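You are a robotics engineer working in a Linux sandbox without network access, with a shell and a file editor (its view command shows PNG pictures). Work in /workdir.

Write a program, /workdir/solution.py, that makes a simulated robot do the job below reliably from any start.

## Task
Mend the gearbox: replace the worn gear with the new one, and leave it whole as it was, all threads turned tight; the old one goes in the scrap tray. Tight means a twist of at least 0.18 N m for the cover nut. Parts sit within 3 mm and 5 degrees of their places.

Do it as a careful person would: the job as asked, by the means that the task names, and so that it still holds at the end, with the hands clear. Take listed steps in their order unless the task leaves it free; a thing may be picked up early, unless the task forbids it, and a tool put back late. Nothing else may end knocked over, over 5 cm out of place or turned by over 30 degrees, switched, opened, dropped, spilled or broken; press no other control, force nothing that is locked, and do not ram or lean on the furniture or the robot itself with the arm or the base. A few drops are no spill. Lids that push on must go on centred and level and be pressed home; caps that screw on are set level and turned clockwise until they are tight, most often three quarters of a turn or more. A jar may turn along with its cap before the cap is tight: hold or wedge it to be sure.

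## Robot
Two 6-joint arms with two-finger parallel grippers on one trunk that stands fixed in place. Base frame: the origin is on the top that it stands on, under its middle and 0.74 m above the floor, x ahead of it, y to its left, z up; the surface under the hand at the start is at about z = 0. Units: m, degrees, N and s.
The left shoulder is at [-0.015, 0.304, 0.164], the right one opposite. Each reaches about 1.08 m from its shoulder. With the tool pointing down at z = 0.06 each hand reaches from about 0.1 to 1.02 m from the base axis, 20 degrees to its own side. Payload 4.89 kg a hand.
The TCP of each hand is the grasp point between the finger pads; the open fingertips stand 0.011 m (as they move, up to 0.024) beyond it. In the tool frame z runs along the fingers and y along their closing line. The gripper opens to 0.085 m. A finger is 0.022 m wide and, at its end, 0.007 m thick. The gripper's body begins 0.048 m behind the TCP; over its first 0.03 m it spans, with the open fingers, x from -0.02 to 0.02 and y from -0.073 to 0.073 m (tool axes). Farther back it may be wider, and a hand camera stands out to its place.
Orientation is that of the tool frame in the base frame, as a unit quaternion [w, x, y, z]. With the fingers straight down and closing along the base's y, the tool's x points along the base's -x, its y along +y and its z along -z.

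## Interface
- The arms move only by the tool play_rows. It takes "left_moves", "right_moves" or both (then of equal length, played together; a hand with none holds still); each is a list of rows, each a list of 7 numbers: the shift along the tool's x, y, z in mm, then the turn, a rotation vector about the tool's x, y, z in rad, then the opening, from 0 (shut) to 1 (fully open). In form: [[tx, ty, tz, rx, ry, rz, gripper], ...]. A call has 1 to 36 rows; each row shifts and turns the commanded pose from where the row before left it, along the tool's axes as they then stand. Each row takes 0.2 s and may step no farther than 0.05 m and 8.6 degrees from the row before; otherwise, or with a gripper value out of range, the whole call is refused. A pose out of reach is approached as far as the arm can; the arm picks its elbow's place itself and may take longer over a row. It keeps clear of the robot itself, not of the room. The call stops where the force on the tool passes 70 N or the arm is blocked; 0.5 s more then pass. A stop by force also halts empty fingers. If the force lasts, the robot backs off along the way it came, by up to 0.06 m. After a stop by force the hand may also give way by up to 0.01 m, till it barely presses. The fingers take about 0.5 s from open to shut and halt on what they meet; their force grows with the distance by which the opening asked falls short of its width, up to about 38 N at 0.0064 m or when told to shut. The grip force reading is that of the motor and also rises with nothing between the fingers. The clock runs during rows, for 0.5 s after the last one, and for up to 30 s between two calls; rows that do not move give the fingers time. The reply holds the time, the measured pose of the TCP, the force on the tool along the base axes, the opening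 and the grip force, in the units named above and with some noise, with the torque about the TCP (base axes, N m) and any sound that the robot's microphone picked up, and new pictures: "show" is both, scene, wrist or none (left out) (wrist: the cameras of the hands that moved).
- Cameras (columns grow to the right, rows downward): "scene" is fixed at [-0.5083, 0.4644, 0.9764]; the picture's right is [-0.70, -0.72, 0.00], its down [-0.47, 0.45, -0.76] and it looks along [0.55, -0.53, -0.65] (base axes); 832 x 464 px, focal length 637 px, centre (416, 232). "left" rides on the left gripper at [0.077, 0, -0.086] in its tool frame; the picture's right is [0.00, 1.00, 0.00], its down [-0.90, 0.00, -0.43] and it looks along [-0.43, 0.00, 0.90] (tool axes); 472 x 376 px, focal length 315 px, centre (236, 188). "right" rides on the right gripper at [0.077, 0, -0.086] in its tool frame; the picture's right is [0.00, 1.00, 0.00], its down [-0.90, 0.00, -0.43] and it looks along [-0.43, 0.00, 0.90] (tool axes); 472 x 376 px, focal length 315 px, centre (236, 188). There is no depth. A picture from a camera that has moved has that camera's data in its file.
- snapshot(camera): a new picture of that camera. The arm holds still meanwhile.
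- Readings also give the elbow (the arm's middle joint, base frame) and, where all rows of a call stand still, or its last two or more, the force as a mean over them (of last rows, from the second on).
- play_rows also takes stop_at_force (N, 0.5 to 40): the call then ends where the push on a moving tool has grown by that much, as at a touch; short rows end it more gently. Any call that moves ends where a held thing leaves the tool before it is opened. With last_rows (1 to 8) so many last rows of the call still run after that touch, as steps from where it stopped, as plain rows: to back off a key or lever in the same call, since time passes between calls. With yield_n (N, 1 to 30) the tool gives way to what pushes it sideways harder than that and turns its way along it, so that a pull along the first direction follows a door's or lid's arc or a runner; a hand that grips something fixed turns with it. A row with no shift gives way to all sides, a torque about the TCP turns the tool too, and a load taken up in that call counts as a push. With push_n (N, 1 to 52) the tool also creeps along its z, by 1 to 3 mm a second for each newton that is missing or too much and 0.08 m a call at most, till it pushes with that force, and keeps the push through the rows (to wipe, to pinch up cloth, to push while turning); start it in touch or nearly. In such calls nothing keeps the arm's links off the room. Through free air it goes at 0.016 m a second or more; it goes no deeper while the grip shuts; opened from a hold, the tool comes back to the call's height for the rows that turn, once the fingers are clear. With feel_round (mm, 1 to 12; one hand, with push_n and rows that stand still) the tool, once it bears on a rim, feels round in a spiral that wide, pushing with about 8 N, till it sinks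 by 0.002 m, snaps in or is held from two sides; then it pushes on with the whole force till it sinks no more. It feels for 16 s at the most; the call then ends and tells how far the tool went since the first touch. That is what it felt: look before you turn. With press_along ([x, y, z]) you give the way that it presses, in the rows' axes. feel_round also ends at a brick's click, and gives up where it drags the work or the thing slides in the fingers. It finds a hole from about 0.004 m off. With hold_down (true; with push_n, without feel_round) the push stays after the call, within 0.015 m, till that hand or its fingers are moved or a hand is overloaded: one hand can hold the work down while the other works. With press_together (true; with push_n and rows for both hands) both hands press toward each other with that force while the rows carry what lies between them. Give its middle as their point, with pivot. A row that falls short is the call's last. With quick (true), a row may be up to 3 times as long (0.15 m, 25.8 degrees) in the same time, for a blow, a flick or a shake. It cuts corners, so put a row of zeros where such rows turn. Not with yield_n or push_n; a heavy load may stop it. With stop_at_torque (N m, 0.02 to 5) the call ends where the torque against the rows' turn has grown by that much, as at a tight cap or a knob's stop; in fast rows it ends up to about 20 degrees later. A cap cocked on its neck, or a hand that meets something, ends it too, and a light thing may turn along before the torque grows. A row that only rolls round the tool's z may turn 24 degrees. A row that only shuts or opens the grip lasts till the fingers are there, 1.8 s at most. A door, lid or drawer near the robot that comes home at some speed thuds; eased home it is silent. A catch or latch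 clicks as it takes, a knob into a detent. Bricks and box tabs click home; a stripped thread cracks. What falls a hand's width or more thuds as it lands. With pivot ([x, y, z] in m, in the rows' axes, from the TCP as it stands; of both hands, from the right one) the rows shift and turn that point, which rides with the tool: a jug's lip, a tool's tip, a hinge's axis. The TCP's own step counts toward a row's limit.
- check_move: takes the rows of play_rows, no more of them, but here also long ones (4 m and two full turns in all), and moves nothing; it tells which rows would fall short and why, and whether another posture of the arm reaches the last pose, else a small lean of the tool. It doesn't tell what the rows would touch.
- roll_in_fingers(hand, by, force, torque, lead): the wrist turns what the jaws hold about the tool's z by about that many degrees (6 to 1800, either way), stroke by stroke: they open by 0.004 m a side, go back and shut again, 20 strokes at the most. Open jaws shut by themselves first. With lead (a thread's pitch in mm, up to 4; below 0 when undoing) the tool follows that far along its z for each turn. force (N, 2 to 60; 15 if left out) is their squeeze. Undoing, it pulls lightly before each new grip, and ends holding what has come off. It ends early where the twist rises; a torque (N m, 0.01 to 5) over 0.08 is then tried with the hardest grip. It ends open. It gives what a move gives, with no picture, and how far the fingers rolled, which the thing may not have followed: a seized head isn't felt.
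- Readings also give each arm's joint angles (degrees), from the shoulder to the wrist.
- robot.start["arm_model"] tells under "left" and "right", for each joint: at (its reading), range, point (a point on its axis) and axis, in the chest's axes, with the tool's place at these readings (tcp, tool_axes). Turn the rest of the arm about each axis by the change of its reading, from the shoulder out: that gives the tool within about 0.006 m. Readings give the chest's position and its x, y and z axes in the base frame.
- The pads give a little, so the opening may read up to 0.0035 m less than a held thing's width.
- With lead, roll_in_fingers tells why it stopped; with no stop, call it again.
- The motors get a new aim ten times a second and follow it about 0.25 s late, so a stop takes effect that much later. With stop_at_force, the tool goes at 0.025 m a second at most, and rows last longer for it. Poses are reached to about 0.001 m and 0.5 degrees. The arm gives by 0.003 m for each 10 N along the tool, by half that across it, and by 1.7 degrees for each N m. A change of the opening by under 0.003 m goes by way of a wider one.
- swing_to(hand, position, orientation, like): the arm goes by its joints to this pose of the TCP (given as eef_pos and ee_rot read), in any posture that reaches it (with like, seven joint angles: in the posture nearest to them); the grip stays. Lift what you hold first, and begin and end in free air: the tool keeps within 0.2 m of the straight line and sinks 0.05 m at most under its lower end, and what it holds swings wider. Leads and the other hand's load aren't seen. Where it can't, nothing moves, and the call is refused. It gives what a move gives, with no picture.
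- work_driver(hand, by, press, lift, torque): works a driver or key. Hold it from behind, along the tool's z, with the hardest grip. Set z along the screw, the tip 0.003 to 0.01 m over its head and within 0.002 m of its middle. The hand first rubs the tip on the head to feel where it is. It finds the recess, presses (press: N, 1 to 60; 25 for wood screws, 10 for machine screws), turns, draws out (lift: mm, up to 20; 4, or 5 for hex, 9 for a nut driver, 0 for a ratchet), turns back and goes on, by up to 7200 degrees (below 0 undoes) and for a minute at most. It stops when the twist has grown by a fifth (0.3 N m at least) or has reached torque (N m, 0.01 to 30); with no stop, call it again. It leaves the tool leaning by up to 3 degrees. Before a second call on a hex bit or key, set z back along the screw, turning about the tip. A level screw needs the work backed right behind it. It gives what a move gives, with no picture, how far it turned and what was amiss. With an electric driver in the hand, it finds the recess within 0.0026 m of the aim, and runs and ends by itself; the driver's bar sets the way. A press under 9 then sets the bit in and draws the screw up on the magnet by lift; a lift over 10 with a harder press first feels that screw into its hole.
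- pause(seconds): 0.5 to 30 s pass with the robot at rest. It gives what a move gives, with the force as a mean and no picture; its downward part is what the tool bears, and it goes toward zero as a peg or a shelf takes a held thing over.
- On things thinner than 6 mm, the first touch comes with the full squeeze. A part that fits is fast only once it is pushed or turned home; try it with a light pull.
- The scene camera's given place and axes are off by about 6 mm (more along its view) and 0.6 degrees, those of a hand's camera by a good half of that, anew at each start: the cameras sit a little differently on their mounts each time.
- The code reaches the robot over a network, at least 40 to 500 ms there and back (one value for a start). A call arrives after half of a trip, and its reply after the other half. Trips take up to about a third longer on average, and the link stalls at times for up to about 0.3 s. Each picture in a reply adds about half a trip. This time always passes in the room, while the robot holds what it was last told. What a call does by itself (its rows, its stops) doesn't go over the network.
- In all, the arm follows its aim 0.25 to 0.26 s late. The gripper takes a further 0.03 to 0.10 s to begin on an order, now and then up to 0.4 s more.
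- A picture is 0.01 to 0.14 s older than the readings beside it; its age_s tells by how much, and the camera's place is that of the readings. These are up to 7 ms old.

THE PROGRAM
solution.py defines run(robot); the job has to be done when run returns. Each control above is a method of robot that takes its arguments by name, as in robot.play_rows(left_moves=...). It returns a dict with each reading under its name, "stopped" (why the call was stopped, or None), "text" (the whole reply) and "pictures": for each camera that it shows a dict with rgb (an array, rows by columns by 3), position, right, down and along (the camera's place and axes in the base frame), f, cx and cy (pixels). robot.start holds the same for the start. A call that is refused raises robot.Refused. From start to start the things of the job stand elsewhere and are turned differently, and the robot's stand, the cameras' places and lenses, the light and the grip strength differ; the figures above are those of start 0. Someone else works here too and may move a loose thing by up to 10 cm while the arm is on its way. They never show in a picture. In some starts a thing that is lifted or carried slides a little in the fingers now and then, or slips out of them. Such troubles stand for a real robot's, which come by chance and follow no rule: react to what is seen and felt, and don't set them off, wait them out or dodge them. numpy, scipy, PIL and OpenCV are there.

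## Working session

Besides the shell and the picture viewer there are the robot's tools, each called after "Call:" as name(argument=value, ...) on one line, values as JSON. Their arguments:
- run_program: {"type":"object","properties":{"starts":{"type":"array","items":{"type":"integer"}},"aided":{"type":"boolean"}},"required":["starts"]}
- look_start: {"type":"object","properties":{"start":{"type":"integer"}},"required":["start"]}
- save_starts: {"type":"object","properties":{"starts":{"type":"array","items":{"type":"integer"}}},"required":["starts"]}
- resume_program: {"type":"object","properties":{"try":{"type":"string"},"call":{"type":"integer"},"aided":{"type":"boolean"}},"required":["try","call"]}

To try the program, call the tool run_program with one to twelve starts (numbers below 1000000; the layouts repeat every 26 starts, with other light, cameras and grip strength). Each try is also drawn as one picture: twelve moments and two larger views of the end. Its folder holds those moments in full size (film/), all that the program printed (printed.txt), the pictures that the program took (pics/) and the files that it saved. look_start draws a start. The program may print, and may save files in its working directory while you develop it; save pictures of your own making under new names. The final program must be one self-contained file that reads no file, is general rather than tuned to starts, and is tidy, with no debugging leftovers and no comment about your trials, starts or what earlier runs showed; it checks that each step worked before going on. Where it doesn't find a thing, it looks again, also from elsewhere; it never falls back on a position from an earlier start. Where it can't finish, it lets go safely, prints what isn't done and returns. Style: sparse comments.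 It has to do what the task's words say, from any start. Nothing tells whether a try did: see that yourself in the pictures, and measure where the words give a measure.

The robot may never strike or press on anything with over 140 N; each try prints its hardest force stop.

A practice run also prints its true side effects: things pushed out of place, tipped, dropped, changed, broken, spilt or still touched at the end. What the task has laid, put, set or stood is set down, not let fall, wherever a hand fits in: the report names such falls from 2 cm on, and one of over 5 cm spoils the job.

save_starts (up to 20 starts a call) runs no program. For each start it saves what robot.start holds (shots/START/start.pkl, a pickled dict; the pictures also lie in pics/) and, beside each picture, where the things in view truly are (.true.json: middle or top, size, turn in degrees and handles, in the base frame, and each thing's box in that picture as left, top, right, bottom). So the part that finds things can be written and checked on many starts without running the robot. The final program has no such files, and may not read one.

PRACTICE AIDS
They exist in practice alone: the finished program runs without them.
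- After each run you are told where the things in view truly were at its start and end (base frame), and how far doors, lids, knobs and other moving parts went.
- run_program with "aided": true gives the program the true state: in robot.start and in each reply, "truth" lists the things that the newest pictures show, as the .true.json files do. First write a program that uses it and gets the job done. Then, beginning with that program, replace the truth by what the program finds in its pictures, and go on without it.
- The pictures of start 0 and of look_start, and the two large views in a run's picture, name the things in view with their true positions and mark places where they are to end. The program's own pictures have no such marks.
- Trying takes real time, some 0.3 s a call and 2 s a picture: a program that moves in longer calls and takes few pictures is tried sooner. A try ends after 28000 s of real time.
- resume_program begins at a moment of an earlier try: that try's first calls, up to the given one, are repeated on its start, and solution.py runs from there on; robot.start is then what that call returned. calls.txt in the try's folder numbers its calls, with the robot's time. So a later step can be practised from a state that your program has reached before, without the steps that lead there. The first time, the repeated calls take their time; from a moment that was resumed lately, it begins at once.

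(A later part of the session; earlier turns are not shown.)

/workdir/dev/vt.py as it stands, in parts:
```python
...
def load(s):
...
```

```bash
cd /workdir && ls && ls src dev runs && cat src/p1_vision.py
```

```text
dev
pics
runs
shots
solution.py
src
start0
dev:
a.png
b.png
c.png
d.png
e1.py
e2.py
e3.py
e4.py
e5.py
e6.py
e7.py
e8.py
e9.py
kin.py
layouts.pkl
m0.png
m12.png
m18.png
m24.png
m6.png
mont.py
sheet.py
t1.py
t2.py
t3.py
t4.py
vt.py
xlib.py

runs:
002_start1
004_start20
005_start20
006_start20
007_start20
008_start20
009_start10
009_start13
009_start2
009_start21
009_start7
009_start9
010_start20
011_start20
012_start20

src:
p1_vision.py
p2_things.py
p3_hand.py
"""Mends the gearbox: the worn gear goes to the scrap tray, the new one on its shaft.

Lengths are in metres and angles in degrees. The tool always points down, so its pose is
(x, y, z, heading), the heading being the direction from the TCP to the hand's camera.
A thing's pose is that of its underside. The gearbox's frame is centred on the stud, with x
pointing away from the motor.
"""
import cv2
import numpy as np
from scipy.ndimage import distance_transform_edt, map_coordinates
from scipy.optimize import least_squares
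from scipy.spatial.transform import Rotation

CAMERA_PLACE = np.array([0.077, 0.0, -0.086])
CAMERA_AXES = np.array([[0, 1, 0], [-0.9027, 0, -0.4303], [-0.4303, 0, 0.9027]]).T
FULL_OPENING = 0.085
TRAVEL_HEIGHT = 0.1
ARM_SPAN = 0.575
ANY_HEADING = np.arange(0.0, 360, 15)

PLATE = (-0.116, 0.080, -0.038, 0.038)
COVER = (-0.069, 0.069, -0.028, 0.028)
TRAY = (-0.065, 0.065, -0.065, 0.065)
STUD_TOP, SHAFT_TOP, TRAY_FLOOR = 0.057, 0.041, 0.004
THREAD_PITCH = 0.001
TIGHT = 0.27


class Trouble(Exception):
    """A step that did not work."""


def unit(angle):
    a = np.radians(angle)
    return np.stack([np.cos(a), np.sin(a), np.zeros_like(a)], -1)


def spin(angle):
    return np.column_stack([unit(angle), unit(angle + 90), [0, 0, 1]])


def wrap(angle, period=360):
    return (angle + period / 2) % period - period / 2


def ramp(value, low, high):
    return np.clip((value - low) / (high - low), 0, 1)


def apart(a, b):
    return np.hypot(a[0] - b[0], a[1] - b[1])


def placed(points, pose):
    return np.asarray(points) @ spin(pose[3]).T + pose[:3]


def poses(points, headings):
    points, headings = np.broadcast_arrays(np.atleast_2d(points), np.reshape(headings, (-1, 1)))
    return np.column_stack([points, headings[:, 0]])


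def grid(xs, ys, z):
    return np.array([(x, y, z) for x in xs for y in ys], float)


def circle(radius, z=0.0, count=16):
    """Points on a circle, and their outward normals."""
    normals = unit(np.arange(count) * 360 / count)
    return radius * normals + [0, 0, z], normals


def rectangle(bounds, z=0.0, grow=0.0, step=0.003):
    """Points on a rectangle's sides, and their outward normals."""
    x0, x1, y0, y1 = np.add(bounds, [-grow, grow, -grow, grow])
    xs, ys = (np.linspace(a, b, 2 * round((b - a) / step) + 1)[1::2] for a, b in ((x0, x1), (y0, y1)))
    sides = [grid([x1], ys, z), grid(xs, [y1], z), grid([x0], ys, z), grid(xs, [y0], z)]
    normals = [np.tile(unit(90 * i), (len(side), 1)) for i, side in enumerate(sides)]
    return np.vstack(sides), np.vstack(normals)


def frame(bounds, z, grow):
    return rectangle(bounds, z, grow, 0.018)[0]


def finger_reach(width):
    return np.interp(width, [0.026, 0.04, 0.056, 0.069, 0.085], [0.024, 0.023, 0.02, 0.0167, 0.011])


# ---------------------------------------------------------------- pictures

class Camera:
    """What is learned about a hand's camera: how it sits, and the table's colour in it."""

    def __init__(self):
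        self.error = np.zeros(6)
        self.calibrated = False
        self.wood = None

    def learn_wood(self, views):
        logs = np.vstack([view.logs[view.clear][::7] for view in views])
        logs = logs[logs[:, 2] > np.percentile(logs[:, 2], 90) - 0.7]
        edges = np.arange(-0.1, 0.7, 0.01)
        density = cv2.GaussianBlur(np.histogram2d(*logs[:, :2].T, (edges, edges))[0], (0, 0), 2.5)
        red, green = np.meshgrid(edges[1:], edges[1:], indexing='ij')
        density *= np.exp(-((red - 0.19) ** 2 + (green - 0.3) ** 2) / (2 * 0.09 ** 2))
        peak = np.array([red.flat[density.argmax()], green.flat[density.argmax()]])
        self.wood = np.median(logs[np.abs(logs[:, :2] - peak).max(1) < 0.06], 0)


class View:
    """A picture from a hand's camera, with the pixels that the fingers and their load leave clear."""

    def __init__(self, camera, picture, tcp, width):
        self.camera, self.tcp = camera, tcp
        self.rgb = picture['rgb'].astype(np.float32)
        self.focal = picture['f']
        self.centre = np.array([picture['cx'], picture['cy']]) - 0.5
        self.axes = np.column_stack([picture['right'], picture['down'], picture['along']])
        self.origin = tcp + self.axes @ CAMERA_AXES.T @ CAMERA_PLACE
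        r, g, b = cv2.split(np.log(cv2.GaussianBlur(self.rgb, (0, 0), 0.8) + 4))
        self.logs = cv2.merge([r - g, g - b, g])
        self.clear = np.ones(g.shape, bool)
        for side in (-1, 1):
            tips = grid([-0.013, 0.015], side * (width / 2 + np.array([-0.006, 0.02])), finger_reach(width) + 0.004)
            roots = grid([-0.013, 0.015], side * np.array([width / 2 - 0.006, 0.09]), -0.045)
            self.hide(tcp + np.vstack([tips, roots]) @ CAMERA_AXES @ self.axes.T)

    def hide(self, corners):
        hull = cv2.convexHull(np.clip(self.pixels(corners), -2e4, 2e4).astype(np.int32))
        self.clear &= cv2.fillConvexPoly(np.ones(self.clear.shape, np.uint8), hull, 0) > 0

    def pixels(self, points, error=None):
        error = self.camera.error if error is None else error
        local = ((points - self.origin) @ self.axes - error[3:]) @ Rotation.from_rotvec(error[:3]).as_matrix()
        return self.centre + self.focal * local[..., :2] / np.maximum(local[..., 2:], 1e-3)

    def sample(self, image, pixels):
        return map_coordinates(image, [pixels[..., 1], pixels[..., 0]], np.float32, order=1)

    def sees(self, pixels):
        return self.sample(self.clear.astype(np.float32), pixels) > 0.99

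    def colour(self, name):
        """How well each pixel fits a material, judged against the table's colour."""
        if name.startswith('not '):
            return 1 - self.colour(name[4:])
        rg, gb, light = cv2.split((self.logs - self.camera.wood).astype(np.float32))
        if name == 'yellow':
            return ramp(gb, 0.18, 0.34) * ramp(rg - 0.15 * gb, 0.22, 0.12)
        if name == 'red':
            return ramp(rg - 0.7 * np.maximum(gb, 0), 0.15, 0.3)
        if name == 'blue':
            return ramp(-rg - gb, 0.6, 0.85)
        if name == 'wood':
            return (ramp(np.abs(rg - 0.3 * gb), 0.11, 0.06) * ramp(gb, -0.17, -0.1) * ramp(gb, 0.28, 0.18)
                    * ramp(light, -1.1, -0.8))
        grey = ramp(-rg - gb, 0.12, 0.26) * ramp(-rg - gb, 0.85, 0.6) * ramp(light, -1.5, -1.1)
        if name == 'white':
            around = cv2.medianBlur(np.clip(128 + 100 * light, 0, 255).astype(np.uint8), 91)
            return grey * ramp(light - (around - 128.0) / 100, 0.03, 0.16)
        return grey

    def tint(self, name):
        """An image that falls off where the material ends."""
        rg, gb, _ = self.camera.wood
        r, g, b = cv2.split(cv2.GaussianBlur(self.rgb, (0, 0), 0.6))
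        return {'yellow': g - b * np.exp(gb), 'red': r * np.exp(-rg - 0.1) - g, 'grey': -r}[name]


def top_view(views, colour, xs, ys, z):
    """Mean of a colour over the views on a level grid (0 where unseen), and where it is seen."""
    points = np.stack([*np.meshgrid(xs, ys, indexing='ij'), np.full((len(xs), len(ys)), z)], -1)
    total, seen = 0, 0
    for view in views:
        pixels = view.pixels(points)
        visible = view.sees(pixels)
        total, seen = total + visible * view.sample(view.colour(colour), pixels), seen + visible
    return np.stack([total / np.maximum(seen, 1), seen > 0]).astype(np.float32)


def match(views, pattern, centre, span, yaws, step):
    """Best score and (x, y, yaw) of a pattern, a list of (colour, points), around a place."""
    pad = int(max(np.hypot(*points[:, :2].T).max() for _, points in pattern) / step) + 2
    count = int(span / step)
    xs, ys = (c + step * np.arange(-count - pad, count + pad + 1) for c in centre[:2])
    maps = {key: top_view(views, key[0], xs, ys, key[1])
            for key in {(colour, z) for colour, points in pattern for z in points[:, 2]}}
    size, best = 2 * count + 1, (0.0, (0.0, 0.0, 0.0))
    for yaw in yaws:
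        shares = []
        for colour, points in pattern:
            cells = np.round((points @ spin(yaw).T)[:, :2] / step).astype(int) + pad
            total, seen = sum(maps[colour, z][:, i:i + size, j:j + size] for (i, j), z in zip(cells, points[:, 2]))
            shares.append(total / np.maximum(seen, 0.5 * len(points)))
        score = cv2.GaussianBlur((np.min(shares, 0) + np.mean(shares, 0)) / 2, (3, 3), 0)
        i, j = np.unravel_index(score.argmax(), score.shape)
        if score[i, j] > best[0]:
            best = (score[i, j], (xs[i + pad], ys[j + pad], yaw))
    return best


def find_edges(view, outline, pose, reach):
    """Where an outline's far-side edges lie in a view, within so many pixels of where they are expected."""
    colour, points, normals = outline
    world, outward = placed(points, pose), normals @ spin(pose[3]).T
    pixels = view.pixels(world)
    tangent = view.pixels(world + 1e-4 * np.cross([0, 0, 1], outward)) - pixels
    tangent /= np.linalg.norm(tangent, axis=1)[:, None]
    across = tangent[:, ::-1] * [-1, 1]
    offsets = np.arange(-reach - 4, reach + 4.1, 0.5)
    lines = pixels[:, None] + offsets[:, None] * across[:, None]
    usable = (((view.origin - world) * outward).sum(1) < 0) & view.sees(lines[:, 0]) & view.sees(lines[:, -1])
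    band = np.stack([lines + k * tangent[:, None] for k in (-1.5, 0, 1.5)])
    material, tint = (view.sample(image, band).mean(0) for image in (view.colour(colour), view.tint(colour)))
    slope = tint[:, 7:-9] - tint[:, 9:-7]
    strength = slope * ramp(material[:, :-16], 0.1, 0.5) * ramp(material[:, 16:], 1.1, 0.5)
    rows, peak = np.arange(len(points)), np.clip(strength.argmax(1), 1, strength.shape[1] - 2)
    before, middle, after = (slope[rows, peak + k] for k in (-1, 0, 1))
    shift = np.clip((after - before) / np.maximum(2 * (2 * middle - before - after), 1e-6), -1, 1)
    edges = pixels + (offsets[peak + 8] + shift / 2)[:, None] * across
    found = usable & (strength[rows, peak] > 1.5)
    return points[found], edges[found], across[found], usable.sum()


def fit_outline(views, outline, pose, free=(0, 1, 3), calibrate=False):
    """Refines a pose on the outline's edges; also gives the share of them that it explains."""
    pose, free, camera = np.array(pose, float), list(free), views[0].camera
    pose_scale, error_scale = np.array([0.01, 0.01, 0.01, 10.0])[free], np.repeat([0.007, 0.004], 3)

    def unpack(values):
        moved = pose.copy()
        moved[free] += values[:len(free)] * pose_scale
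        return moved, values[len(free):] * error_scale if calibrate else camera.error

    def misfit(values):
        moved, error = unpack(values)
        gaps = [((view.pixels(placed(points, moved), error) - edges) * across).sum(1)
                for view, (points, edges, across, _) in zip(views, found)]
        return np.concatenate(gaps + [0.3 * values])

    for reach in (20, 12, 6, 3, 2) if calibrate else (8, 4, 2, 2):
        found = [find_edges(view, outline, pose, reach) for view in views]
        start = np.r_[np.zeros(len(free)), camera.error / error_scale if calibrate else []]
        result = least_squares(misfit, start, loss='cauchy', f_scale=reach / 4)
        pose, camera.error = unpack(result.x)
    explained = (np.abs(result.fun[:-len(start)]) < 1).sum()
    return pose, explained / max(sum(edges[3] for edges in found), 0.3 * len(outline[1]))


def fit_teeth(view, centre, span):
    """Centre of a level 40-tooth gear whose top face is at the given height, and how plainly it shows."""
    ring = circle(0.0198, count=160)[0]
    wave = np.exp(0.5j * np.pi * np.arange(160))
    light = np.log(view.rgb.mean(2) + 8)
    for step in (0.0008, 0.0002, 0.00005):
        offsets = np.arange(-span, span + step / 2, step)
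        centres = centre + grid(offsets, offsets, 0)
        pixels = view.pixels(centres[:, None] + ring)
        rings = view.sample(light, pixels)
        rings = np.tanh((rings - (np.roll(rings, 2, 1) + np.roll(rings, -2, 1)) / 2) / 0.15) * view.sees(pixels)
        strength = np.abs(rings @ wave) / np.sqrt(80 * ((rings ** 2).sum(1) + 8))
        centre, span = centres[strength.argmax()], step
    return centre, strength.max()
```

```bash
cd /workdir && cat src/p2_things.py src/p3_hand.py
```

```text
# ---------------------------------------------------------------- things

class Thing:
    """Something on the table: its bulk, how it looks, and where it was last seen."""
    yaws = [0]
    look_ahead = 0.02
    outline = None

    def __init__(self, name, bounds, height, pose=None):
        self.name, self.bounds, self.height, self.pose = name, bounds, height, pose

    def corners(self, pose, grow=0.0):
        xs, ys = np.add(self.bounds, [-grow, grow, -grow, grow]).reshape(2, 2)
        return placed(np.vstack([grid(xs, ys, -grow), grid(xs, ys, self.height + grow)]), pose)

    def distance(self, points):
        local = (points - self.pose[:3]) @ spin(self.pose[3])
        x0, x1, y0, y1 = self.bounds
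        gap = np.maximum([x0, y0, -1] - local, local - [x1, y1, self.height])
        return np.linalg.norm(np.maximum(gap, 0), axis=-1) + np.minimum(gap.max(-1), 0)

    def spot(self, views, centre=(0.15, 0.0), span=0.42, step=0.004):
        """Takes the best place for it in the views as its pose, if that is good enough."""
        score, (x, y, yaw) = match(views, self.pattern, centre, span, self.yaws, step)
        if score > 0.6:
            self.pose = np.array([x, y, 0.0, yaw])
        return score > 0.6

    def measure(self, view):
        """Updates the pose from a close view; tells whether it is there."""
        if not self.spot([view], self.pose, 0.05, 0.002):
            return False
        if self.outline is None:
            return True
        self.pose, share = fit_outline([view], self.outline, self.pose, (0, 1, 3) if len(self.yaws) > 1 else (0, 1))
        return share > 0.5

    def look_poses(self):
        return poses(self.pose[:3] * [1, 1, 0] - (CAMERA_PLACE[0] - self.look_ahead) * unit(ANY_HEADING)
                     + [0, 0, TRAVEL_HEIGHT], ANY_HEADING)


class Leaflet(Thing):
    """The leaning board; its frame is in the middle of the front edge, with x pointing back."""
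    yaws = np.arange(0, 360, 5)

    def __init__(self):
        super().__init__('leaflet', (0, 0.2, -0.215, 0.215), 0.27)
        across = np.linspace(-0.2, 0.2, 15)
        face = lambda zs, ys: np.vstack([grid([z * 0.19 / 0.265], ys, z) for z in zs])
        self.pattern = [('grey', face([0.008], across)), ('grey', face([0.02, 0.1], across)),
                        ('not grey', grid([-0.012], across, 0)), ('wood', grid([-0.012, -0.025], across, 0)),
                        ('grey', face([0.008, 0.02], [-0.2, -0.17, 0.17, 0.2])),
                        ('not grey', face([0.008, 0.02], [-0.23, 0.23]))]

    def corners(self, pose, grow=0.0):
        ys = [-0.215 - grow, 0.215 + grow]
        return placed(np.vstack([grid([-grow, 0.2], ys, 0), grid([0.19 - grow], ys, self.height)]), pose)

    def distance(self, points):
        local = (points - self.pose[:3]) @ spin(self.pose[3])
        return np.maximum(super().distance(points), local @ [-0.813, 0, 0.583]) - 0.012


class Tray(Thing):
    yaws = np.arange(0, 90, 6)

    def __init__(self, name, colour):
        super().__init__(name, TRAY, 0.012)
        self.pattern = [(colour, frame(TRAY, 0.006, -0.006)), (colour, frame(TRAY, 0.006, -0.035)),
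                        ('not ' + colour, frame(TRAY, 0.006, 0.008))]

    def look_poses(self):
        return poses(self.pose[:3] + [0, 0, 0.17], ANY_HEADING)


class Box(Thing):
    """The gearbox: measured on its cover while that is on, else on its base plate."""
    yaws = np.arange(0, 360, 5)

    def __init__(self):
        super().__init__('gearbox', PLATE, 0.061)
        self.closed = True

    @property
    def pattern(self):
        motor_end = ('grey', grid([-0.108, -0.095, -0.082], [-0.03, -0.02, 0.02, 0.03], 0.008))
        if self.closed:
            return [('yellow', frame(COVER, 0.047, -0.005)), ('not yellow', frame(COVER, 0.047, 0.008)), motor_end]
        return [('grey', frame(PLATE, 0.008, -0.005)), ('not grey', frame(PLATE, 0.008, 0.007)),
                ('yellow', grid(np.linspace(-0.055, 0.055, 8), [-0.023, 0.023], 0.012))]

    @property
    def outline(self):
        return ('yellow', *rectangle(COVER, 0.047)) if self.closed else ('grey', *rectangle(PLATE, 0.007))

    def headings(self):
        return self.pose[3] + np.array([0.0, 180.0])

    def look_poses(self, aside=0.0):
        ends = (0.06, -0.06) if self.closed else (0.073, -0.109)
        points = grid([ends[0] - CAMERA_PLACE[0], ends[1] + CAMERA_PLACE[0]], [aside, -aside], TRAVEL_HEIGHT + 0.01)
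        return poses(placed(points, self.pose), np.repeat(self.headings(), 2))


class Part(Thing):
    """A part of the gearbox.

    seat: its place in the gearbox's frame; rest: how high its underside is when it first meets the
    stud or shaft; hold: the TCP's height over its underside; width: where the fingers take it.
    """

    def __init__(self, name, bounds, height, seat, rest, hold, width):
        super().__init__(name, bounds, height)
        self.seat, self.rest, self.hold, self.width = np.array(seat), rest, hold, width
        self.opening = width + 0.014
        self.seated = True

    def seat_pose(self, box):
        return np.r_[placed(self.seat, box.pose), box.pose[3]]

    def headings(self):
        return ANY_HEADING


class Nut(Part):
    look_ahead = 0.008

    def __init__(self):
        super().__init__('cover nut', (-0.013, 0.013) * 2, 0.014, (0, 0, 0.047), STUD_TOP, 0.027, 0.026)
        self.pattern = [('red', circle(0.009, 0.014)[0]), ('not red', circle(0.019, 0.014)[0])]
        self.outline = ('red', *circle(0.013, 0.014, 48))


class Cover(Part):
    yaws = np.arange(0, 180, 5)

    def __init__(self):
        super().__init__('cover', COVER, 0.015, (0, 0, 0.032), STUD_TOP - 0.011, 0.023, 0.056)
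        self.pattern = [('yellow', frame(COVER, 0.015, -0.005)), ('not yellow', frame(COVER, 0.015, 0.008)),
                        ('not grey', frame(COVER, 0.015, 0.02))]
        self.outline = ('yellow', *rectangle(COVER, 0.015))

    def spot(self, views, *args):
        yaw = self.pose[3]
        found = super().spot(views, *args)
        self.pose[3] = yaw + wrap(self.pose[3] - yaw, 180)
        return found

    def headings(self):
        return self.pose[3] + np.array([0.0, 180.0])

    def look_poses(self):
        headings = self.headings()
        return poses(self.pose[:3] - 0.017 * unit(headings) + [0, 0, TRAVEL_HEIGHT], headings)


class Gear(Part):
    """Taken by its hub or pinion with the fingertips on the disc, so that it cannot tip in them."""
    DISC = 0.008

    def __init__(self, name, colour, height, seat, rest, width):
        super().__init__(name, (-0.021, 0.021) * 2, height, seat, rest, self.DISC + 0.024, width)
        self.opening = 0.026
        self.pattern = [(colour, np.vstack([circle(r, 0.01)[0] for r in (0.011, 0.015)])),
                        ('not ' + colour, circle(0.028, 0.01)[0])]

    def measure(self, view):
        centre, strength = fit_teeth(view, np.r_[self.pose[:2], 0.01], 0.04)
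        if strength > 0.5:
            self.pose = np.r_[centre[:2], 0, 0]
        return strength > 0.5

    def in_seat(self, view, box):
        expected = self.seat_pose(box)[:3] + [0, 0, self.DISC]
        centre, strength = fit_teeth(view, expected, 0.004)
        return strength > 0.4 and apart(centre, expected) < 0.0015


# ---------------------------------------------------------------- arms

MAST = [Thing('mast foot', (-0.04, 0.04) * 2, 0.04, np.zeros(4)),
        Thing('mast bracket', (-0.11, 0.065, -0.022, 0.022), 0.1, np.zeros(4))]
POLE = np.outer(np.arange(0.05, 1.1, 0.04), [-0.25, 0, 1])


class Hand:
    """One arm: its readings, a model of its bulk, and its moves."""

    def __init__(self, robot, name):
        self.robot, self.name = robot, name
        self.base = np.add(robot.start['chest position'], robot.start['arm_model'][name]['point'][0])
        self.side = np.sign(self.base[1])
        self.camera = Camera()
        self.other, self.obstacles = None, []
        self.load, self.load_offset = None, None
        self.read(robot.start)
        self.opening = self.width
        self.rest = self.unwound(poses([self.base[0] - 0.08, self.side * 0.17, 0.7], 180))[0]

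    def read(self, reply):
        w, x, y, z = reply[self.name + '_ee_rot']
        self.axes = Rotation.from_quat([x, y, z, w]).as_matrix()
        heading = np.degrees(np.arctan2(self.axes[1, 0], self.axes[0, 0]))
        self.pose = self.unwound(poses(reply[self.name + '_eef_pos'], heading))[0]
        self.width = reply[self.name + '_gripper_width']
        self.reply = reply

    # The arm's bulk

    def pan(self, tools):
        x, y = (tools[:, :2] - self.base[:2]).T
        return np.degrees(np.arctan2(-self.side * y, x) - np.arcsin(np.minimum(0.134 / np.hypot(x, y), 1)))

    def unwound(self, tools):
        """The poses with their headings on the turn that the last joint can give."""
        middle = 180 - self.side * self.pan(tools)
        return np.column_stack([tools[:, :3], middle + wrap(tools[:, 3] - middle)])

    def body(self, tools, opening, load=None):
        """Spheres (centres, radii) that cover the arm at each pose, and whether its joints allow the pose."""
        up, pan = np.array([0, 0, 1.0]), self.pan(tools)
        out, offset = unit(-self.side * pan), unit(-self.side * (pan + 90))
        wrist = tools[:, :3] + 0.242 * up - 0.1 * out
        along, rise = ((wrist - self.base) * out).sum(1), wrist[:, 2] - self.base[2]
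        span = np.hypot(along, rise)
        lean = np.arctan2(along, rise) - np.arccos(np.clip((0.425 ** 2 + span ** 2 - 0.392 ** 2) / (0.85 * span), -1, 1))
        elbow = self.base + 0.425 * (np.sin(lean)[:, None] * out + np.cos(lean)[:, None] * up)
        allowed = (span > 0.2) & (span < 0.805) & (along > 0.06) & (np.abs(tools[:, 3] - 180 + self.side * pan) < 168)

        base = np.broadcast_to(self.base, wrist.shape)
        shoulder, upper, fore = base + 0.138 * offset, elbow + 0.138 * offset, wrist - 0.127 * offset
        balls = [(base, 0.075), (base - 0.09 * up, 0.08), (shoulder, 0.075), (upper, 0.07), (elbow, 0.06),
                 (fore, 0.06), (wrist, 0.06), ((fore + wrist) / 2, 0.045)]
        balls += [(shoulder + t * (upper - shoulder), 0.058) for t in np.linspace(0.15, 0.85, 6)]
        balls += [(elbow + t * (fore - elbow), 0.048) for t in np.linspace(0.15, 0.85, 6)]

        jaw, tip = opening / 2, 0.004 - finger_reach(opening)
        hand = [(0, 0, 0.07, 0.025), (0, 0, 0.115, 0.04), (0, 0, 0.165, 0.045), (0, 0, 0.245, 0.06),
                (-0.04, 0, 0.11, 0.022), (0.077, 0, 0.1, 0.028)]
        for s in (-1, 1):
            hand += [(-0.007, s * (jaw + 0.004), tip, 0.0045), (0.007, s * (jaw + 0.004), tip, 0.0045),
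                     (0, s * (jaw + 0.007), tip + 0.018, 0.012), (0, s * (jaw + 0.016), 0.035, 0.017),
                     (0, s * 0.048, 0.065, 0.024)]
        if load is not None:
            hand += [(x, y, 0.007 - load.hold, 0.007) for x, y, _ in frame(load.bounds, 0, -0.006)]
        ahead, aside = unit(tools[:, 3]), unit(tools[:, 3] + 90)
        balls += [(tools[:, :3] + x * ahead + y * aside + z * up, radius) for x, y, z, radius in hand]
        return np.stack([centre for centre, _ in balls], 1), np.array([radius for _, radius in balls]), allowed

    def clearance(self, tools, opening, load=None, things=()):
        """The least gap at each pose, with the other arm at rest; negative where the pose is ruled out."""
        centres, radii, allowed = self.body(tools, opening, load)
        gaps = [ARM_SPAN - np.abs(centres[..., 1])]
        gaps += [thing.distance(centres) for thing in (*MAST, *self.obstacles, *things) if thing.pose is not None]
        other, other_radii, _ = self.other.body(self.other.rest[None], FULL_OPENING)
        fixed, fixed_radii = np.vstack([other[0], POLE]), np.r_[other_radii + 0.015, np.full(len(POLE), 0.04)]
        gaps.append((np.linalg.norm(centres[:, :, None] - fixed, axis=-1) - fixed_radii).min(-1))
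        return np.where(allowed, (np.min(gaps, 0) - radii).min(1), -1.0)

    def ranked(self, tools, opening, load=None, things=(), costs=0.0):
        """The free poses among these, the roomy ones that need little turning first."""
        tools = self.unwound(tools)
        room = self.clearance(tools, opening, load, things)
        costs = costs + np.abs(tools[:, 3] - self.pose[3]) / 180 + 2 * ramp(room, 0.015, 0.0)
        return [tools[i] for i in np.argsort(costs) if room[i] > 0]

    def route(self, goal, opening):
        """Corners of a free way to the goal that passes over the low things, or None."""
        start = self.pose
        allowance = min(0.0, *(self.clearance(np.array([start, goal]), opening, self.load) - 0.002))
        for height in (TRAVEL_HEIGHT, 0.14, 0.2, 0.27, 0.35):
            first, last = (np.r_[p[:2], max(p[2], height), p[3]] for p in (start, goal))
            middle = (first + last) / 2
            detours = [[]] + [[np.r_[x, middle[1:]]] for x in (0.15, 0.22)]
            detours += [[np.r_[x, first[1:]], np.r_[x, last[1:]]] for x in (0.15, 0.22)]
            for detour in detours:
                corners = np.array([start, first, *detour, last, goal])
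                path = np.vstack([np.linspace(a, b, 2 + int(np.abs((b - a) / [0.012, 0.012, 0.012, 8]).max()))
                                  for a, b in zip(corners, corners[1:])])
                if self.clearance(path, opening, self.load).min() > max(allowance, -0.02):
                    return corners[1:]
        return None

    # Moves

    def row(self, shift=(0, 0, 0), turn=(0, 0, 0)):
        return [*map(float, np.multiply(shift, 1000)), *map(float, turn), min(self.opening / FULL_OPENING, 1.0)]

    def rows(self, corners, step=0.045, turn=8.0):
        """Rows along straight lines through the corners, which also level the tool."""
        rows, pose, axes = [], self.pose, self.axes
        for corner in corners:
            count = int(np.ceil(max(np.linalg.norm(corner[:3] - pose[:3]) / step, abs(corner[3] - pose[3]) / turn)))
            for ahead in np.linspace(pose, corner, count + 1)[1:]:
                aim = spin(ahead[3]) * [1, -1, -1]
                swing = Rotation.from_matrix(axes.T @ aim).as_rotvec()
                swing *= min(1.0, np.radians(turn + 0.5) / max(np.linalg.norm(swing), 1e-9))
                rows.append(self.row(axes.T @ (ahead[:3] - pose[:3]), swing))
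                pose, axes = ahead, axes @ Rotation.from_rotvec(swing).as_matrix()
        return rows or [self.row()]

    def roll_rows(self, angle, step=23.0, lead=0.0):
        count = max(1, int(np.ceil(abs(angle) / step)))
        return [self.row((0, 0, -lead * angle / count / 360), (0, 0, -np.radians(angle / count)))] * count

    def play(self, rows, **options):
        """Plays the rows and tells why they were stopped, if they were."""
        for i in range(0, len(rows), 36):
            last = i + 36 >= len(rows)
            self.read(self.robot.play_rows(**{self.name + '_moves': rows[i:i + 36]},
                                           **{k: v for k, v in options.items() if last or k != 'show'}))
            if self.load is not None and self.width < self.load.width - 0.006:
                raise Trouble(f'the {self.load.name} slipped out of the fingers')
            if self.reply['stopped']:
                break
        return self.reply['stopped']

    def go(self, goals, opening=None, **options):
        """Goes to the first of the goals to which there is a free way."""
        width = max(opening or 0, self.width)
        for goal in goals[:8]:
            corners = self.route(goal, width)
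            if corners is None:
                continue
            if 'fall short' in self.robot.check_move(**{self.name + '_moves': self.rows(corners, 1.0, 60)})['text']:
                continue
            rows = self.rows(corners, 0.045 if self.load is None else 0.03)
            self.opening = opening or self.opening
            rows = [row[:6] + self.row()[6:] for row in rows] + [self.row()]
            stop = self.play(rows, **options)
            if stop or np.linalg.norm(self.pose[:3] - goal[:3]) > 0.008:
                raise Trouble(f'the {self.name} hand did not get there ({stop})')
            return goal
        raise Trouble(f'the {self.name} hand has no free way')

    def shift(self, goal, step=0.02, **options):
        return self.play(self.rows([np.array(goal, float)], step), **options)

    def align(self, goal, tolerance=0.0005):
        for _ in range(4):
            if apart(self.pose, goal) < tolerance and abs(self.pose[2] - goal[2]) < 0.0015:
                break
            self.shift(goal)

    def grip(self, opening):
        self.opening = opening
        self.play([self.row()] * 2)

    def settle(self, lowest, force=4.0, **options):
        """Creeps down till the tool bears on something; tells whether it does above the lowest height."""
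        while self.pose[2] > lowest:
            before = self.pose[2]
            self.play([self.row()] * int(np.clip((before - lowest) / 0.0014, 3, 14)), push_n=force, **options)
            if before - self.pose[2] < 0.0005 or self.force()[2] > 0.6 * force:
                return True
        return False

    def force(self):
        return np.array(self.reply.get(self.name + '_mean force') or self.reply[self.name + '_force'])

    def view(self):
        view = View(self.camera, self.reply['pictures'][self.name], self.pose[:3], self.width)
        if self.load is not None:
            view.hide(self.load.corners(self.pose - [0, 0, self.load.hold, 0], 0.004))
        return view
```

```bash
cd /workdir && cat dev/xlib.py && cat dev/e9.py && cat dev/t4.py && cat dev/vt.py && cat dev/t3.py
```

```text
import numpy as np, pickle, time
from scipy.spatial.transform import Rotation as Rot
np.set_printoptions(precision=4,suppress=True,linewidth=200)
def down(az):
    a=np.radians(az); x=np.array([np.cos(a),np.sin(a),0.]); z=np.array([0,0,-1.])
    return np.column_stack([x,np.cross(z,x),z])
def qR(q): return Rot.from_quat([q[1],q[2],q[3],q[0]]).as_matrix()
class X:
    def __init__(s,robot):
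        s.r=robot; s.last=robot.start; s.g={'left':1.,'right':1.}; s.n=0; s.cmd={h:s.meas(h) for h in s.g}
        for h in s.g: s.g[h]=1. if s.last[h+'_gripper_width']>0.083 else 0.
    def meas(s,h): return np.array(s.last[h+'_eef_pos']),qR(s.last[h+'_ee_rot'])
    def pose(s,h): return s.cmd[h]
    def sync(s,h): s.cmd[h]=s.meas(h)
    def rows(s,h,p,R,g=None,step=45,n=None,frm=None):
        p0,R0=frm or s.pose(h); g=s.g[h] if g is None else g
        rv=Rot.from_matrix(R0.T@R).as_rotvec(); d=(np.array(p)-p0)*1000
        n=n or max(1,int(np.ceil(max(np.linalg.norm(d)/step,np.degrees(np.linalg.norm(rv))/8.3))))
        out=[]
        for i in range(n):
            Ri=R0@Rot.from_rotvec(rv*i/n).as_matrix()
            out.append([*map(float,Ri.T@d/n),*map(float,rv/n),float(g)])
        return out
    def play(s,h,rows,v=True,**k):
        for i in range(0,len(rows),36):
            s.last=s.r.play_rows(**{h+'_moves':rows[i:i+36]},**k)
        s.g[h]=rows[-1][6]
        p,R=s.cmd[h]
        for r in rows: p=p+R@np.array(r[:3])/1000; R=R@Rot.from_rotvec(r[3:6]).as_matrix()
        s.cmd[h]=(p,R)
        if s.last['stopped'] or 'push_n' in k or 'yield_n' in k: s.sync(h)
        if v: s.say(h)
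        return s.last
    def say(s,h,tag=''):
        L=s.last; p,R=s.meas(h)
        print(tag,h[0],L['clock'],p*1000,'e',np.round((p-s.cmd[h][0])*1000,1),'az%.1f'%np.degrees(np.arctan2(R[1,0],R[0,0])),np.round(np.degrees(R[:2,2]),1),'F',L[h+'_force'],'T',L[h+'_ft_torque'][2],'w',L[h+'_gripper_width'],L[h+'_gripper_force'],s.extra()[:110])
    def go(s,h,p,R,g=None,step=45,n=None,hold=0,**k):
        if np.isscalar(R): R=down(R)
        rows=s.rows(h,p,R,g,step,n)
        rows+=[[0,0,0,0,0,0,rows[-1][6]]]*hold
        return s.play(h,rows,**k)
    def grip(s,h,g,**k): return s.play(h,[[0,0,0,0,0,0,float(g)]],**k)
    def snap(s,c):
        r=s.r.snapshot(camera=c); return r
    def truth(s,name):
        for t in s.r.start.get('truth',[]):
            if t['name']==name: return t
    def extra(s):
        return ' | '.join(l for l in s.last['text'].split('\n') if not l.startswith(('clock','left_','right_','chest','left joints','right joints')))
    def tr(s,*names):
        for t in s.last.get('truth',[]):
            if not any(k in t['name'] for k in('lead','plug','leaflet','tray')): print('    ',t['name'],t.get('centre'),t.get('size'),t.get('yaw'),t.get('tilt'),t.get('foot_top_z'))
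    def to(s,h,p,R,**k):
        s.sync(h); s.go(h,p,R,**k)
Z=lambda g,n=1:[[0,0,0,0,0,0,float(g)]]*n
turn=lambda deg,n,g,lead=0:[[0,0,lead*deg/n/360,0,0,float(np.radians(deg/n)),float(g)]]*n
def fine(x,h,t,az,tol=.0004,n=5):
    for i in range(n):
        x.to(h,t,az,v=False)
        e=x.meas(h)[0]-t
        if np.hypot(*e[:2])<tol: break
    return np.round(e*1000,1)
def run(robot):
    x=X(robot); h='right'; x.say(h); x.g[h]=0
    if abs(x.meas(h)[0][2]-.0795)>.002: return
    c=np.array([.2225,-.0362,0]); p=np.array([.2228,-.0105,.0514])
    def feel(p,up,off,az,pull=True,n=8,**k):
        t=p+[off[0]/1000,off[1]/1000,up]
        e=fine(x,h,t,az,tol=.0006); print('trial',off,az,e,k)
        x.play(h,Z(x.g[h],2),push_n=n,feel_round=4,**k); print('   ',x.extra())
        if pull: x.to(h,np.r_[x.meas(h)[0][:2],p[2]+up+.003],az,step=8,hold=2,v=True)
    feel(p,.024,(2.5,0),270); feel(p,.024,(-2,2.5),270); feel(p,.024,(0,-2),270,pull=False,n=5)
    x.grip(h,.31); x.to(h,p+[0,0,.05],270,show='wrist'); x.tr()
    i=np.array([.143,.029,0])
    x.to(h,i+[0,0,.1],360,g=.7,v=False,show='wrist')
    fine(x,h,i+[0,0,.0245],360); x.play(h,Z(0,3),show='wrist'); q=x.meas(h)[0]
    x.to(h,i+[0,0,.095],360,show='wrist'); x.to(h,c+[0,0,.095],270,show='wrist'); x.tr()
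    p=c+[0,0,q[2]+.028]
    feel(p,.031,(2,1),270); feel(p,.031,(-1,-2),270,pull=False)
    x.grip(h,.7); x.to(h,c+[0,0,.1],270,show='wrist'); x.tr()
import pickle,types,time
exec(''.join(open(f'/workdir/src/{f}').read() for f in ('p1_vision.py','p2_things.py','p3_hand.py')))
np.set_printoptions(precision=3,suppress=True,linewidth=220)
L=pickle.load(open('layouts.pkl','rb'))
for s,T in L.items():
    rb=types.SimpleNamespace(start=pickle.load(open(f'../shots/{s}/start.pkl','rb')))
    H=[Hand(rb,n) for n in ('right','left')]; H[0].other,H[1].other=H[1],H[0]
    lf=Leaflet()
    if 'gearbox leaflet' in T:
        t=T['gearbox leaflet']; lf.pose=np.r_[np.r_[t['centre'][:2],0]-.0965*unit(t['yaw']+90),t['yaw']+90]
    box=Box(); n=T['cover nut']; box.pose=np.r_[n['centre'][:2],0,n['yaw']]
    out=[]
    for h in H:
        h.obstacles=[lf]
        c=lambda P,o,l=None:h.clearance(h.unwound(P),o,l)
        nut=c(poses(np.r_[box.pose[:2],.074],ANY_HEADING),.04)
        cov=c(poses(np.r_[box.pose[:2],.055],box.headings()),.07)
        wrn=c(poses(placed([-.026,0,.051],box.pose),box.headings()),.026)
        new=c(poses(np.r_[T['new gear']['centre'][:2],.032],ANY_HEADING),.026)
        scr=c(poses(np.r_[T['scrap tray'].get('top',T['scrap tray'].get('centre'))[:2],.036],ANY_HEADING),.026)
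        lk=c(box.look_poses(),.085)
        f=lambda a:'%4d'%max(-99,a.max()*1000)
        out.append(f'{h.name[0]} nut{(nut>0).sum():3d} cov{f(cov)} worn{f(wrn)} look{f(lk)} new{f(new)}/{(new>0).sum():2d} scrap{f(scr)} rest{f(c(h.rest[None],.085))}')
    print('%2d'%s,' | '.join(out))
print(H[0].rest,H[0].pan(H[0].rest[None]),H[0].body(H[0].rest[None],.085)[0][0,:8])
import sys,pickle,time,numpy as np,cv2
np.set_printoptions(precision=2,suppress=True,linewidth=220)
exec(open('/workdir/src/p1_vision.py').read())
def load(s):
    d=pickle.load(open(f'/workdir/runs/009_start{s}/log.pkl','rb')); C={'left':Camera(),'right':Camera()}; V=[]
    for e in d['log']:
        if e['hand']=='scene': continue
        v=View(C[e['hand']],e['pic'],np.array(e['pos']),e['w']); v.tag=e['tag']; v.e=e; V.append(v)
    for c in C.values():
        vs=[v for v in V if v.camera is c]
        if vs: c.learn_wood(vs[:4])
    return d['truth'],V
def draw(v,pts,col=(0,255,0),im=None,sc=2):
    if im is None: im=cv2.resize(np.clip(v.rgb[:,:,::-1]*min(3,220/np.percentile(v.rgb,98)),0,255).astype('u1'),None,fx=sc,fy=sc,interpolation=cv2.INTER_CUBIC)
    for p in pts: cv2.circle(im,tuple(np.round(((p+.5)*sc-.5)*16).astype(int)),12,col,-1,cv2.LINE_AA,4)
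    return im
from vt import *
import json,glob
def ld(cam,f,w=.085):
    p=json.load(open(f[:-4]+'.json')); p['rgb']=cv2.imread(f)[:,:,::-1]
    v=View(cam,p,np.zeros(3),w); v.origin=np.array(p['position']); v.name=f[-13:-10]; return v
cam=Camera()
V=[ld(cam,f'../runs/007_start20/pics/{n:03d}_right.png') for n in (69,70,71,72,75,76,79)]
cam.learn_wood(V); print(cam.wood)
ims=[]
for grow in (0,-.0005,-.001):
    out=('grey',*rectangle(PLATE,PLATE_TOP,grow))
    pose,q=fit_outline(V,out,[.223,-.036,0,-90],calibrate=True); r,found=fit_outline.debug
    print(grow,pose*[1000,1000,1000,1],q,np.degrees(cam.error[:3]),cam.error[3:]*1000,np.median(abs(r.fun)),[len(f[0]) for f in found])
for v,f in zip(V,found):
    p2,q=fit_outline([v],out,pose)
    t=time.time(); c,st=fit_teeth(v,pose[:3]+[0,0,.036],.003); c2,st2=fit_teeth(v,pose[:3]+[0,.026,.027],.003); c3,st3=fit_teeth(v,pose[:3]+[0,.126,.0],.003)
    print(v.name,(p2-pose)*[1000,1000,1000,1],'%.2f'%q,(c-pose[:3])*1000,'%.2f'%st,(c2-pose[:3])*1000,'%.2f %.2f'%(st2,st3),time.time()-t)
    im=draw(v,v.pixels(placed(out[1],pose)),(255,0,0)); ims.append(draw(v,f[1],(0,255,0),im)[:700,150:800])
cv2.imwrite('a.png',np.vstack([np.hstack(ims[:3]),np.hstack(ims[4:7])]))
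```

View /workdir/start0/pics/000_scene.png

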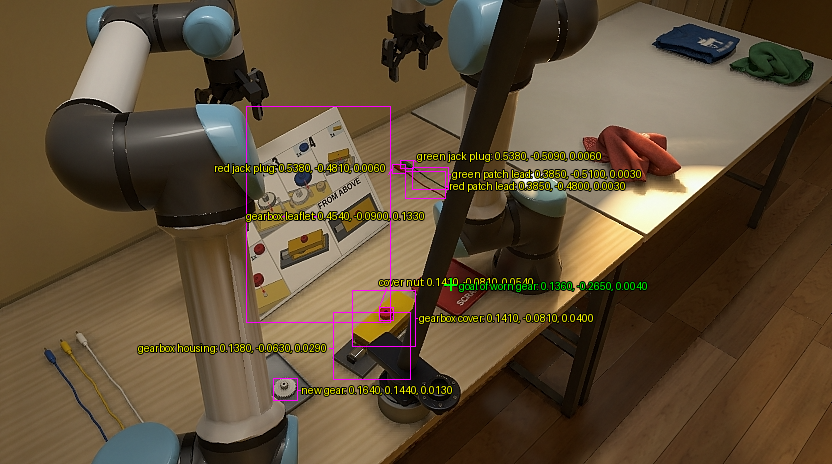

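```bash
cd /workdir && python3 -c "
import pickle
L=pickle.load(open('dev/layouts.pkl','rb'))
print(type(L))
k=list(L)[0] if isinstance(L,dict) else 0
import pprint
pprint.pprint(L[k])
"; ls runs/009_start2 runs/009_start2/pics | head -60
```

```text
<class 'dict'>
{'cover nut': {'centre': [0.141, -0.081, 0.054],
               'foot_top_z': [0.047, 0.061],
               'name': 'cover nut',
               'size': [0.026, 0.026, 0.014],
               'tilt': 0,
               'yaw': -81.0},
 'gearbox cover': {'centre': [0.141, -0.081, 0.04],
                   'foot_top_z': [0.032, 0.047],
                   'name': 'gearbox cover',
                   'size': [0.138, 0.056, 0.015],
                   'tilt': 0,
                   'yaw': -81.0},
 'gearbox housing': {'centre': [0.138, -0.063, 0.029],
                     'foot_top_z': [0.0, 0.057],
                     'name': 'gearbox housing',
                     'size': [0.196, 0.076, 0.057],
                     'tilt': 0,
                     'yaw': -81.0},
 'gearbox leaflet': {'box': [0, 0, 472, 138],
                     'centre': [0.454, -0.09, 0.133],
                     'foot_top_z': [0.0, 0.265],
                     'name': 'gearbox leaflet',
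                     'size': [0.42, 0.193, 0.265],
                     'tilt': 0,
                     'yaw': -83.0},
 'green jack plug': {'centre': [0.538, -0.509, 0.006],
                     'foot_top_z': [-0.001, 0.013],
                     'name': 'green jack plug',
                     'size': [0.012, 0.012, 0.05],
                     'tilt': 90,
                     'yaw': -90.0},
 'green patch lead': {'centre': [0.385, -0.51, 0.003],
                      'corners': [[0.255, -0.509, 0.006],
                                  [0.255, -0.509, 0.006],
                                  [0.515, -0.509, 0.006],
                                  [0.515, -0.509, 0.006]],
                      'name': 'green patch lead',
                      'top_z': 0.006},
 'new gear': {'centre': [0.164, 0.144, 0.013],
              'foot_top_z': [0.004, 0.022],
              'name': 'new gear',
              'size': [0.04, 0.04, 0.018],
              'tilt': 0,
              'yaw': -39.0},
 'red jack plug': {'centre': [0.538, -0.481, 0.006],
                   'foot_top_z': [-0.001, 0.013],
                   'name': 'red jack plug',
                   'size': [0.012, 0.012, 0.05],
                   'tilt': 90,
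                   'yaw': -90.0},
 'red patch lead': {'centre': [0.385, -0.48, 0.003],
                    'corners': [[0.255, -0.481, 0.006],
                                [0.255, -0.481, 0.006],
                                [0.515, -0.481, 0.006],
                                [0.515, -0.481, 0.006]],
                    'name': 'red patch lead',
                    'top_z': 0.006},
 'scrap tray': {'name': 'scrap tray',
                'size': [0.122, 0.122],
                'top': [0.136, -0.265, 0.004],
                'yaw': -85.0}}
runs/009_start2:
calls.txt
film
film.png
log.pkl
pics
printed.txt
solution.py

runs/009_start2/pics:
000_left.json
000_left.png
000_right.json
000_right.png
000_scene.json
000_scene.png
004_right.json
004_right.png
004_scene.json
004_scene.png
006_right.json
006_right.png
008_right.json
008_right.png
011_right.json
011_right.png
013_right.json
013_right.png
016_right.json
016_right.png
```

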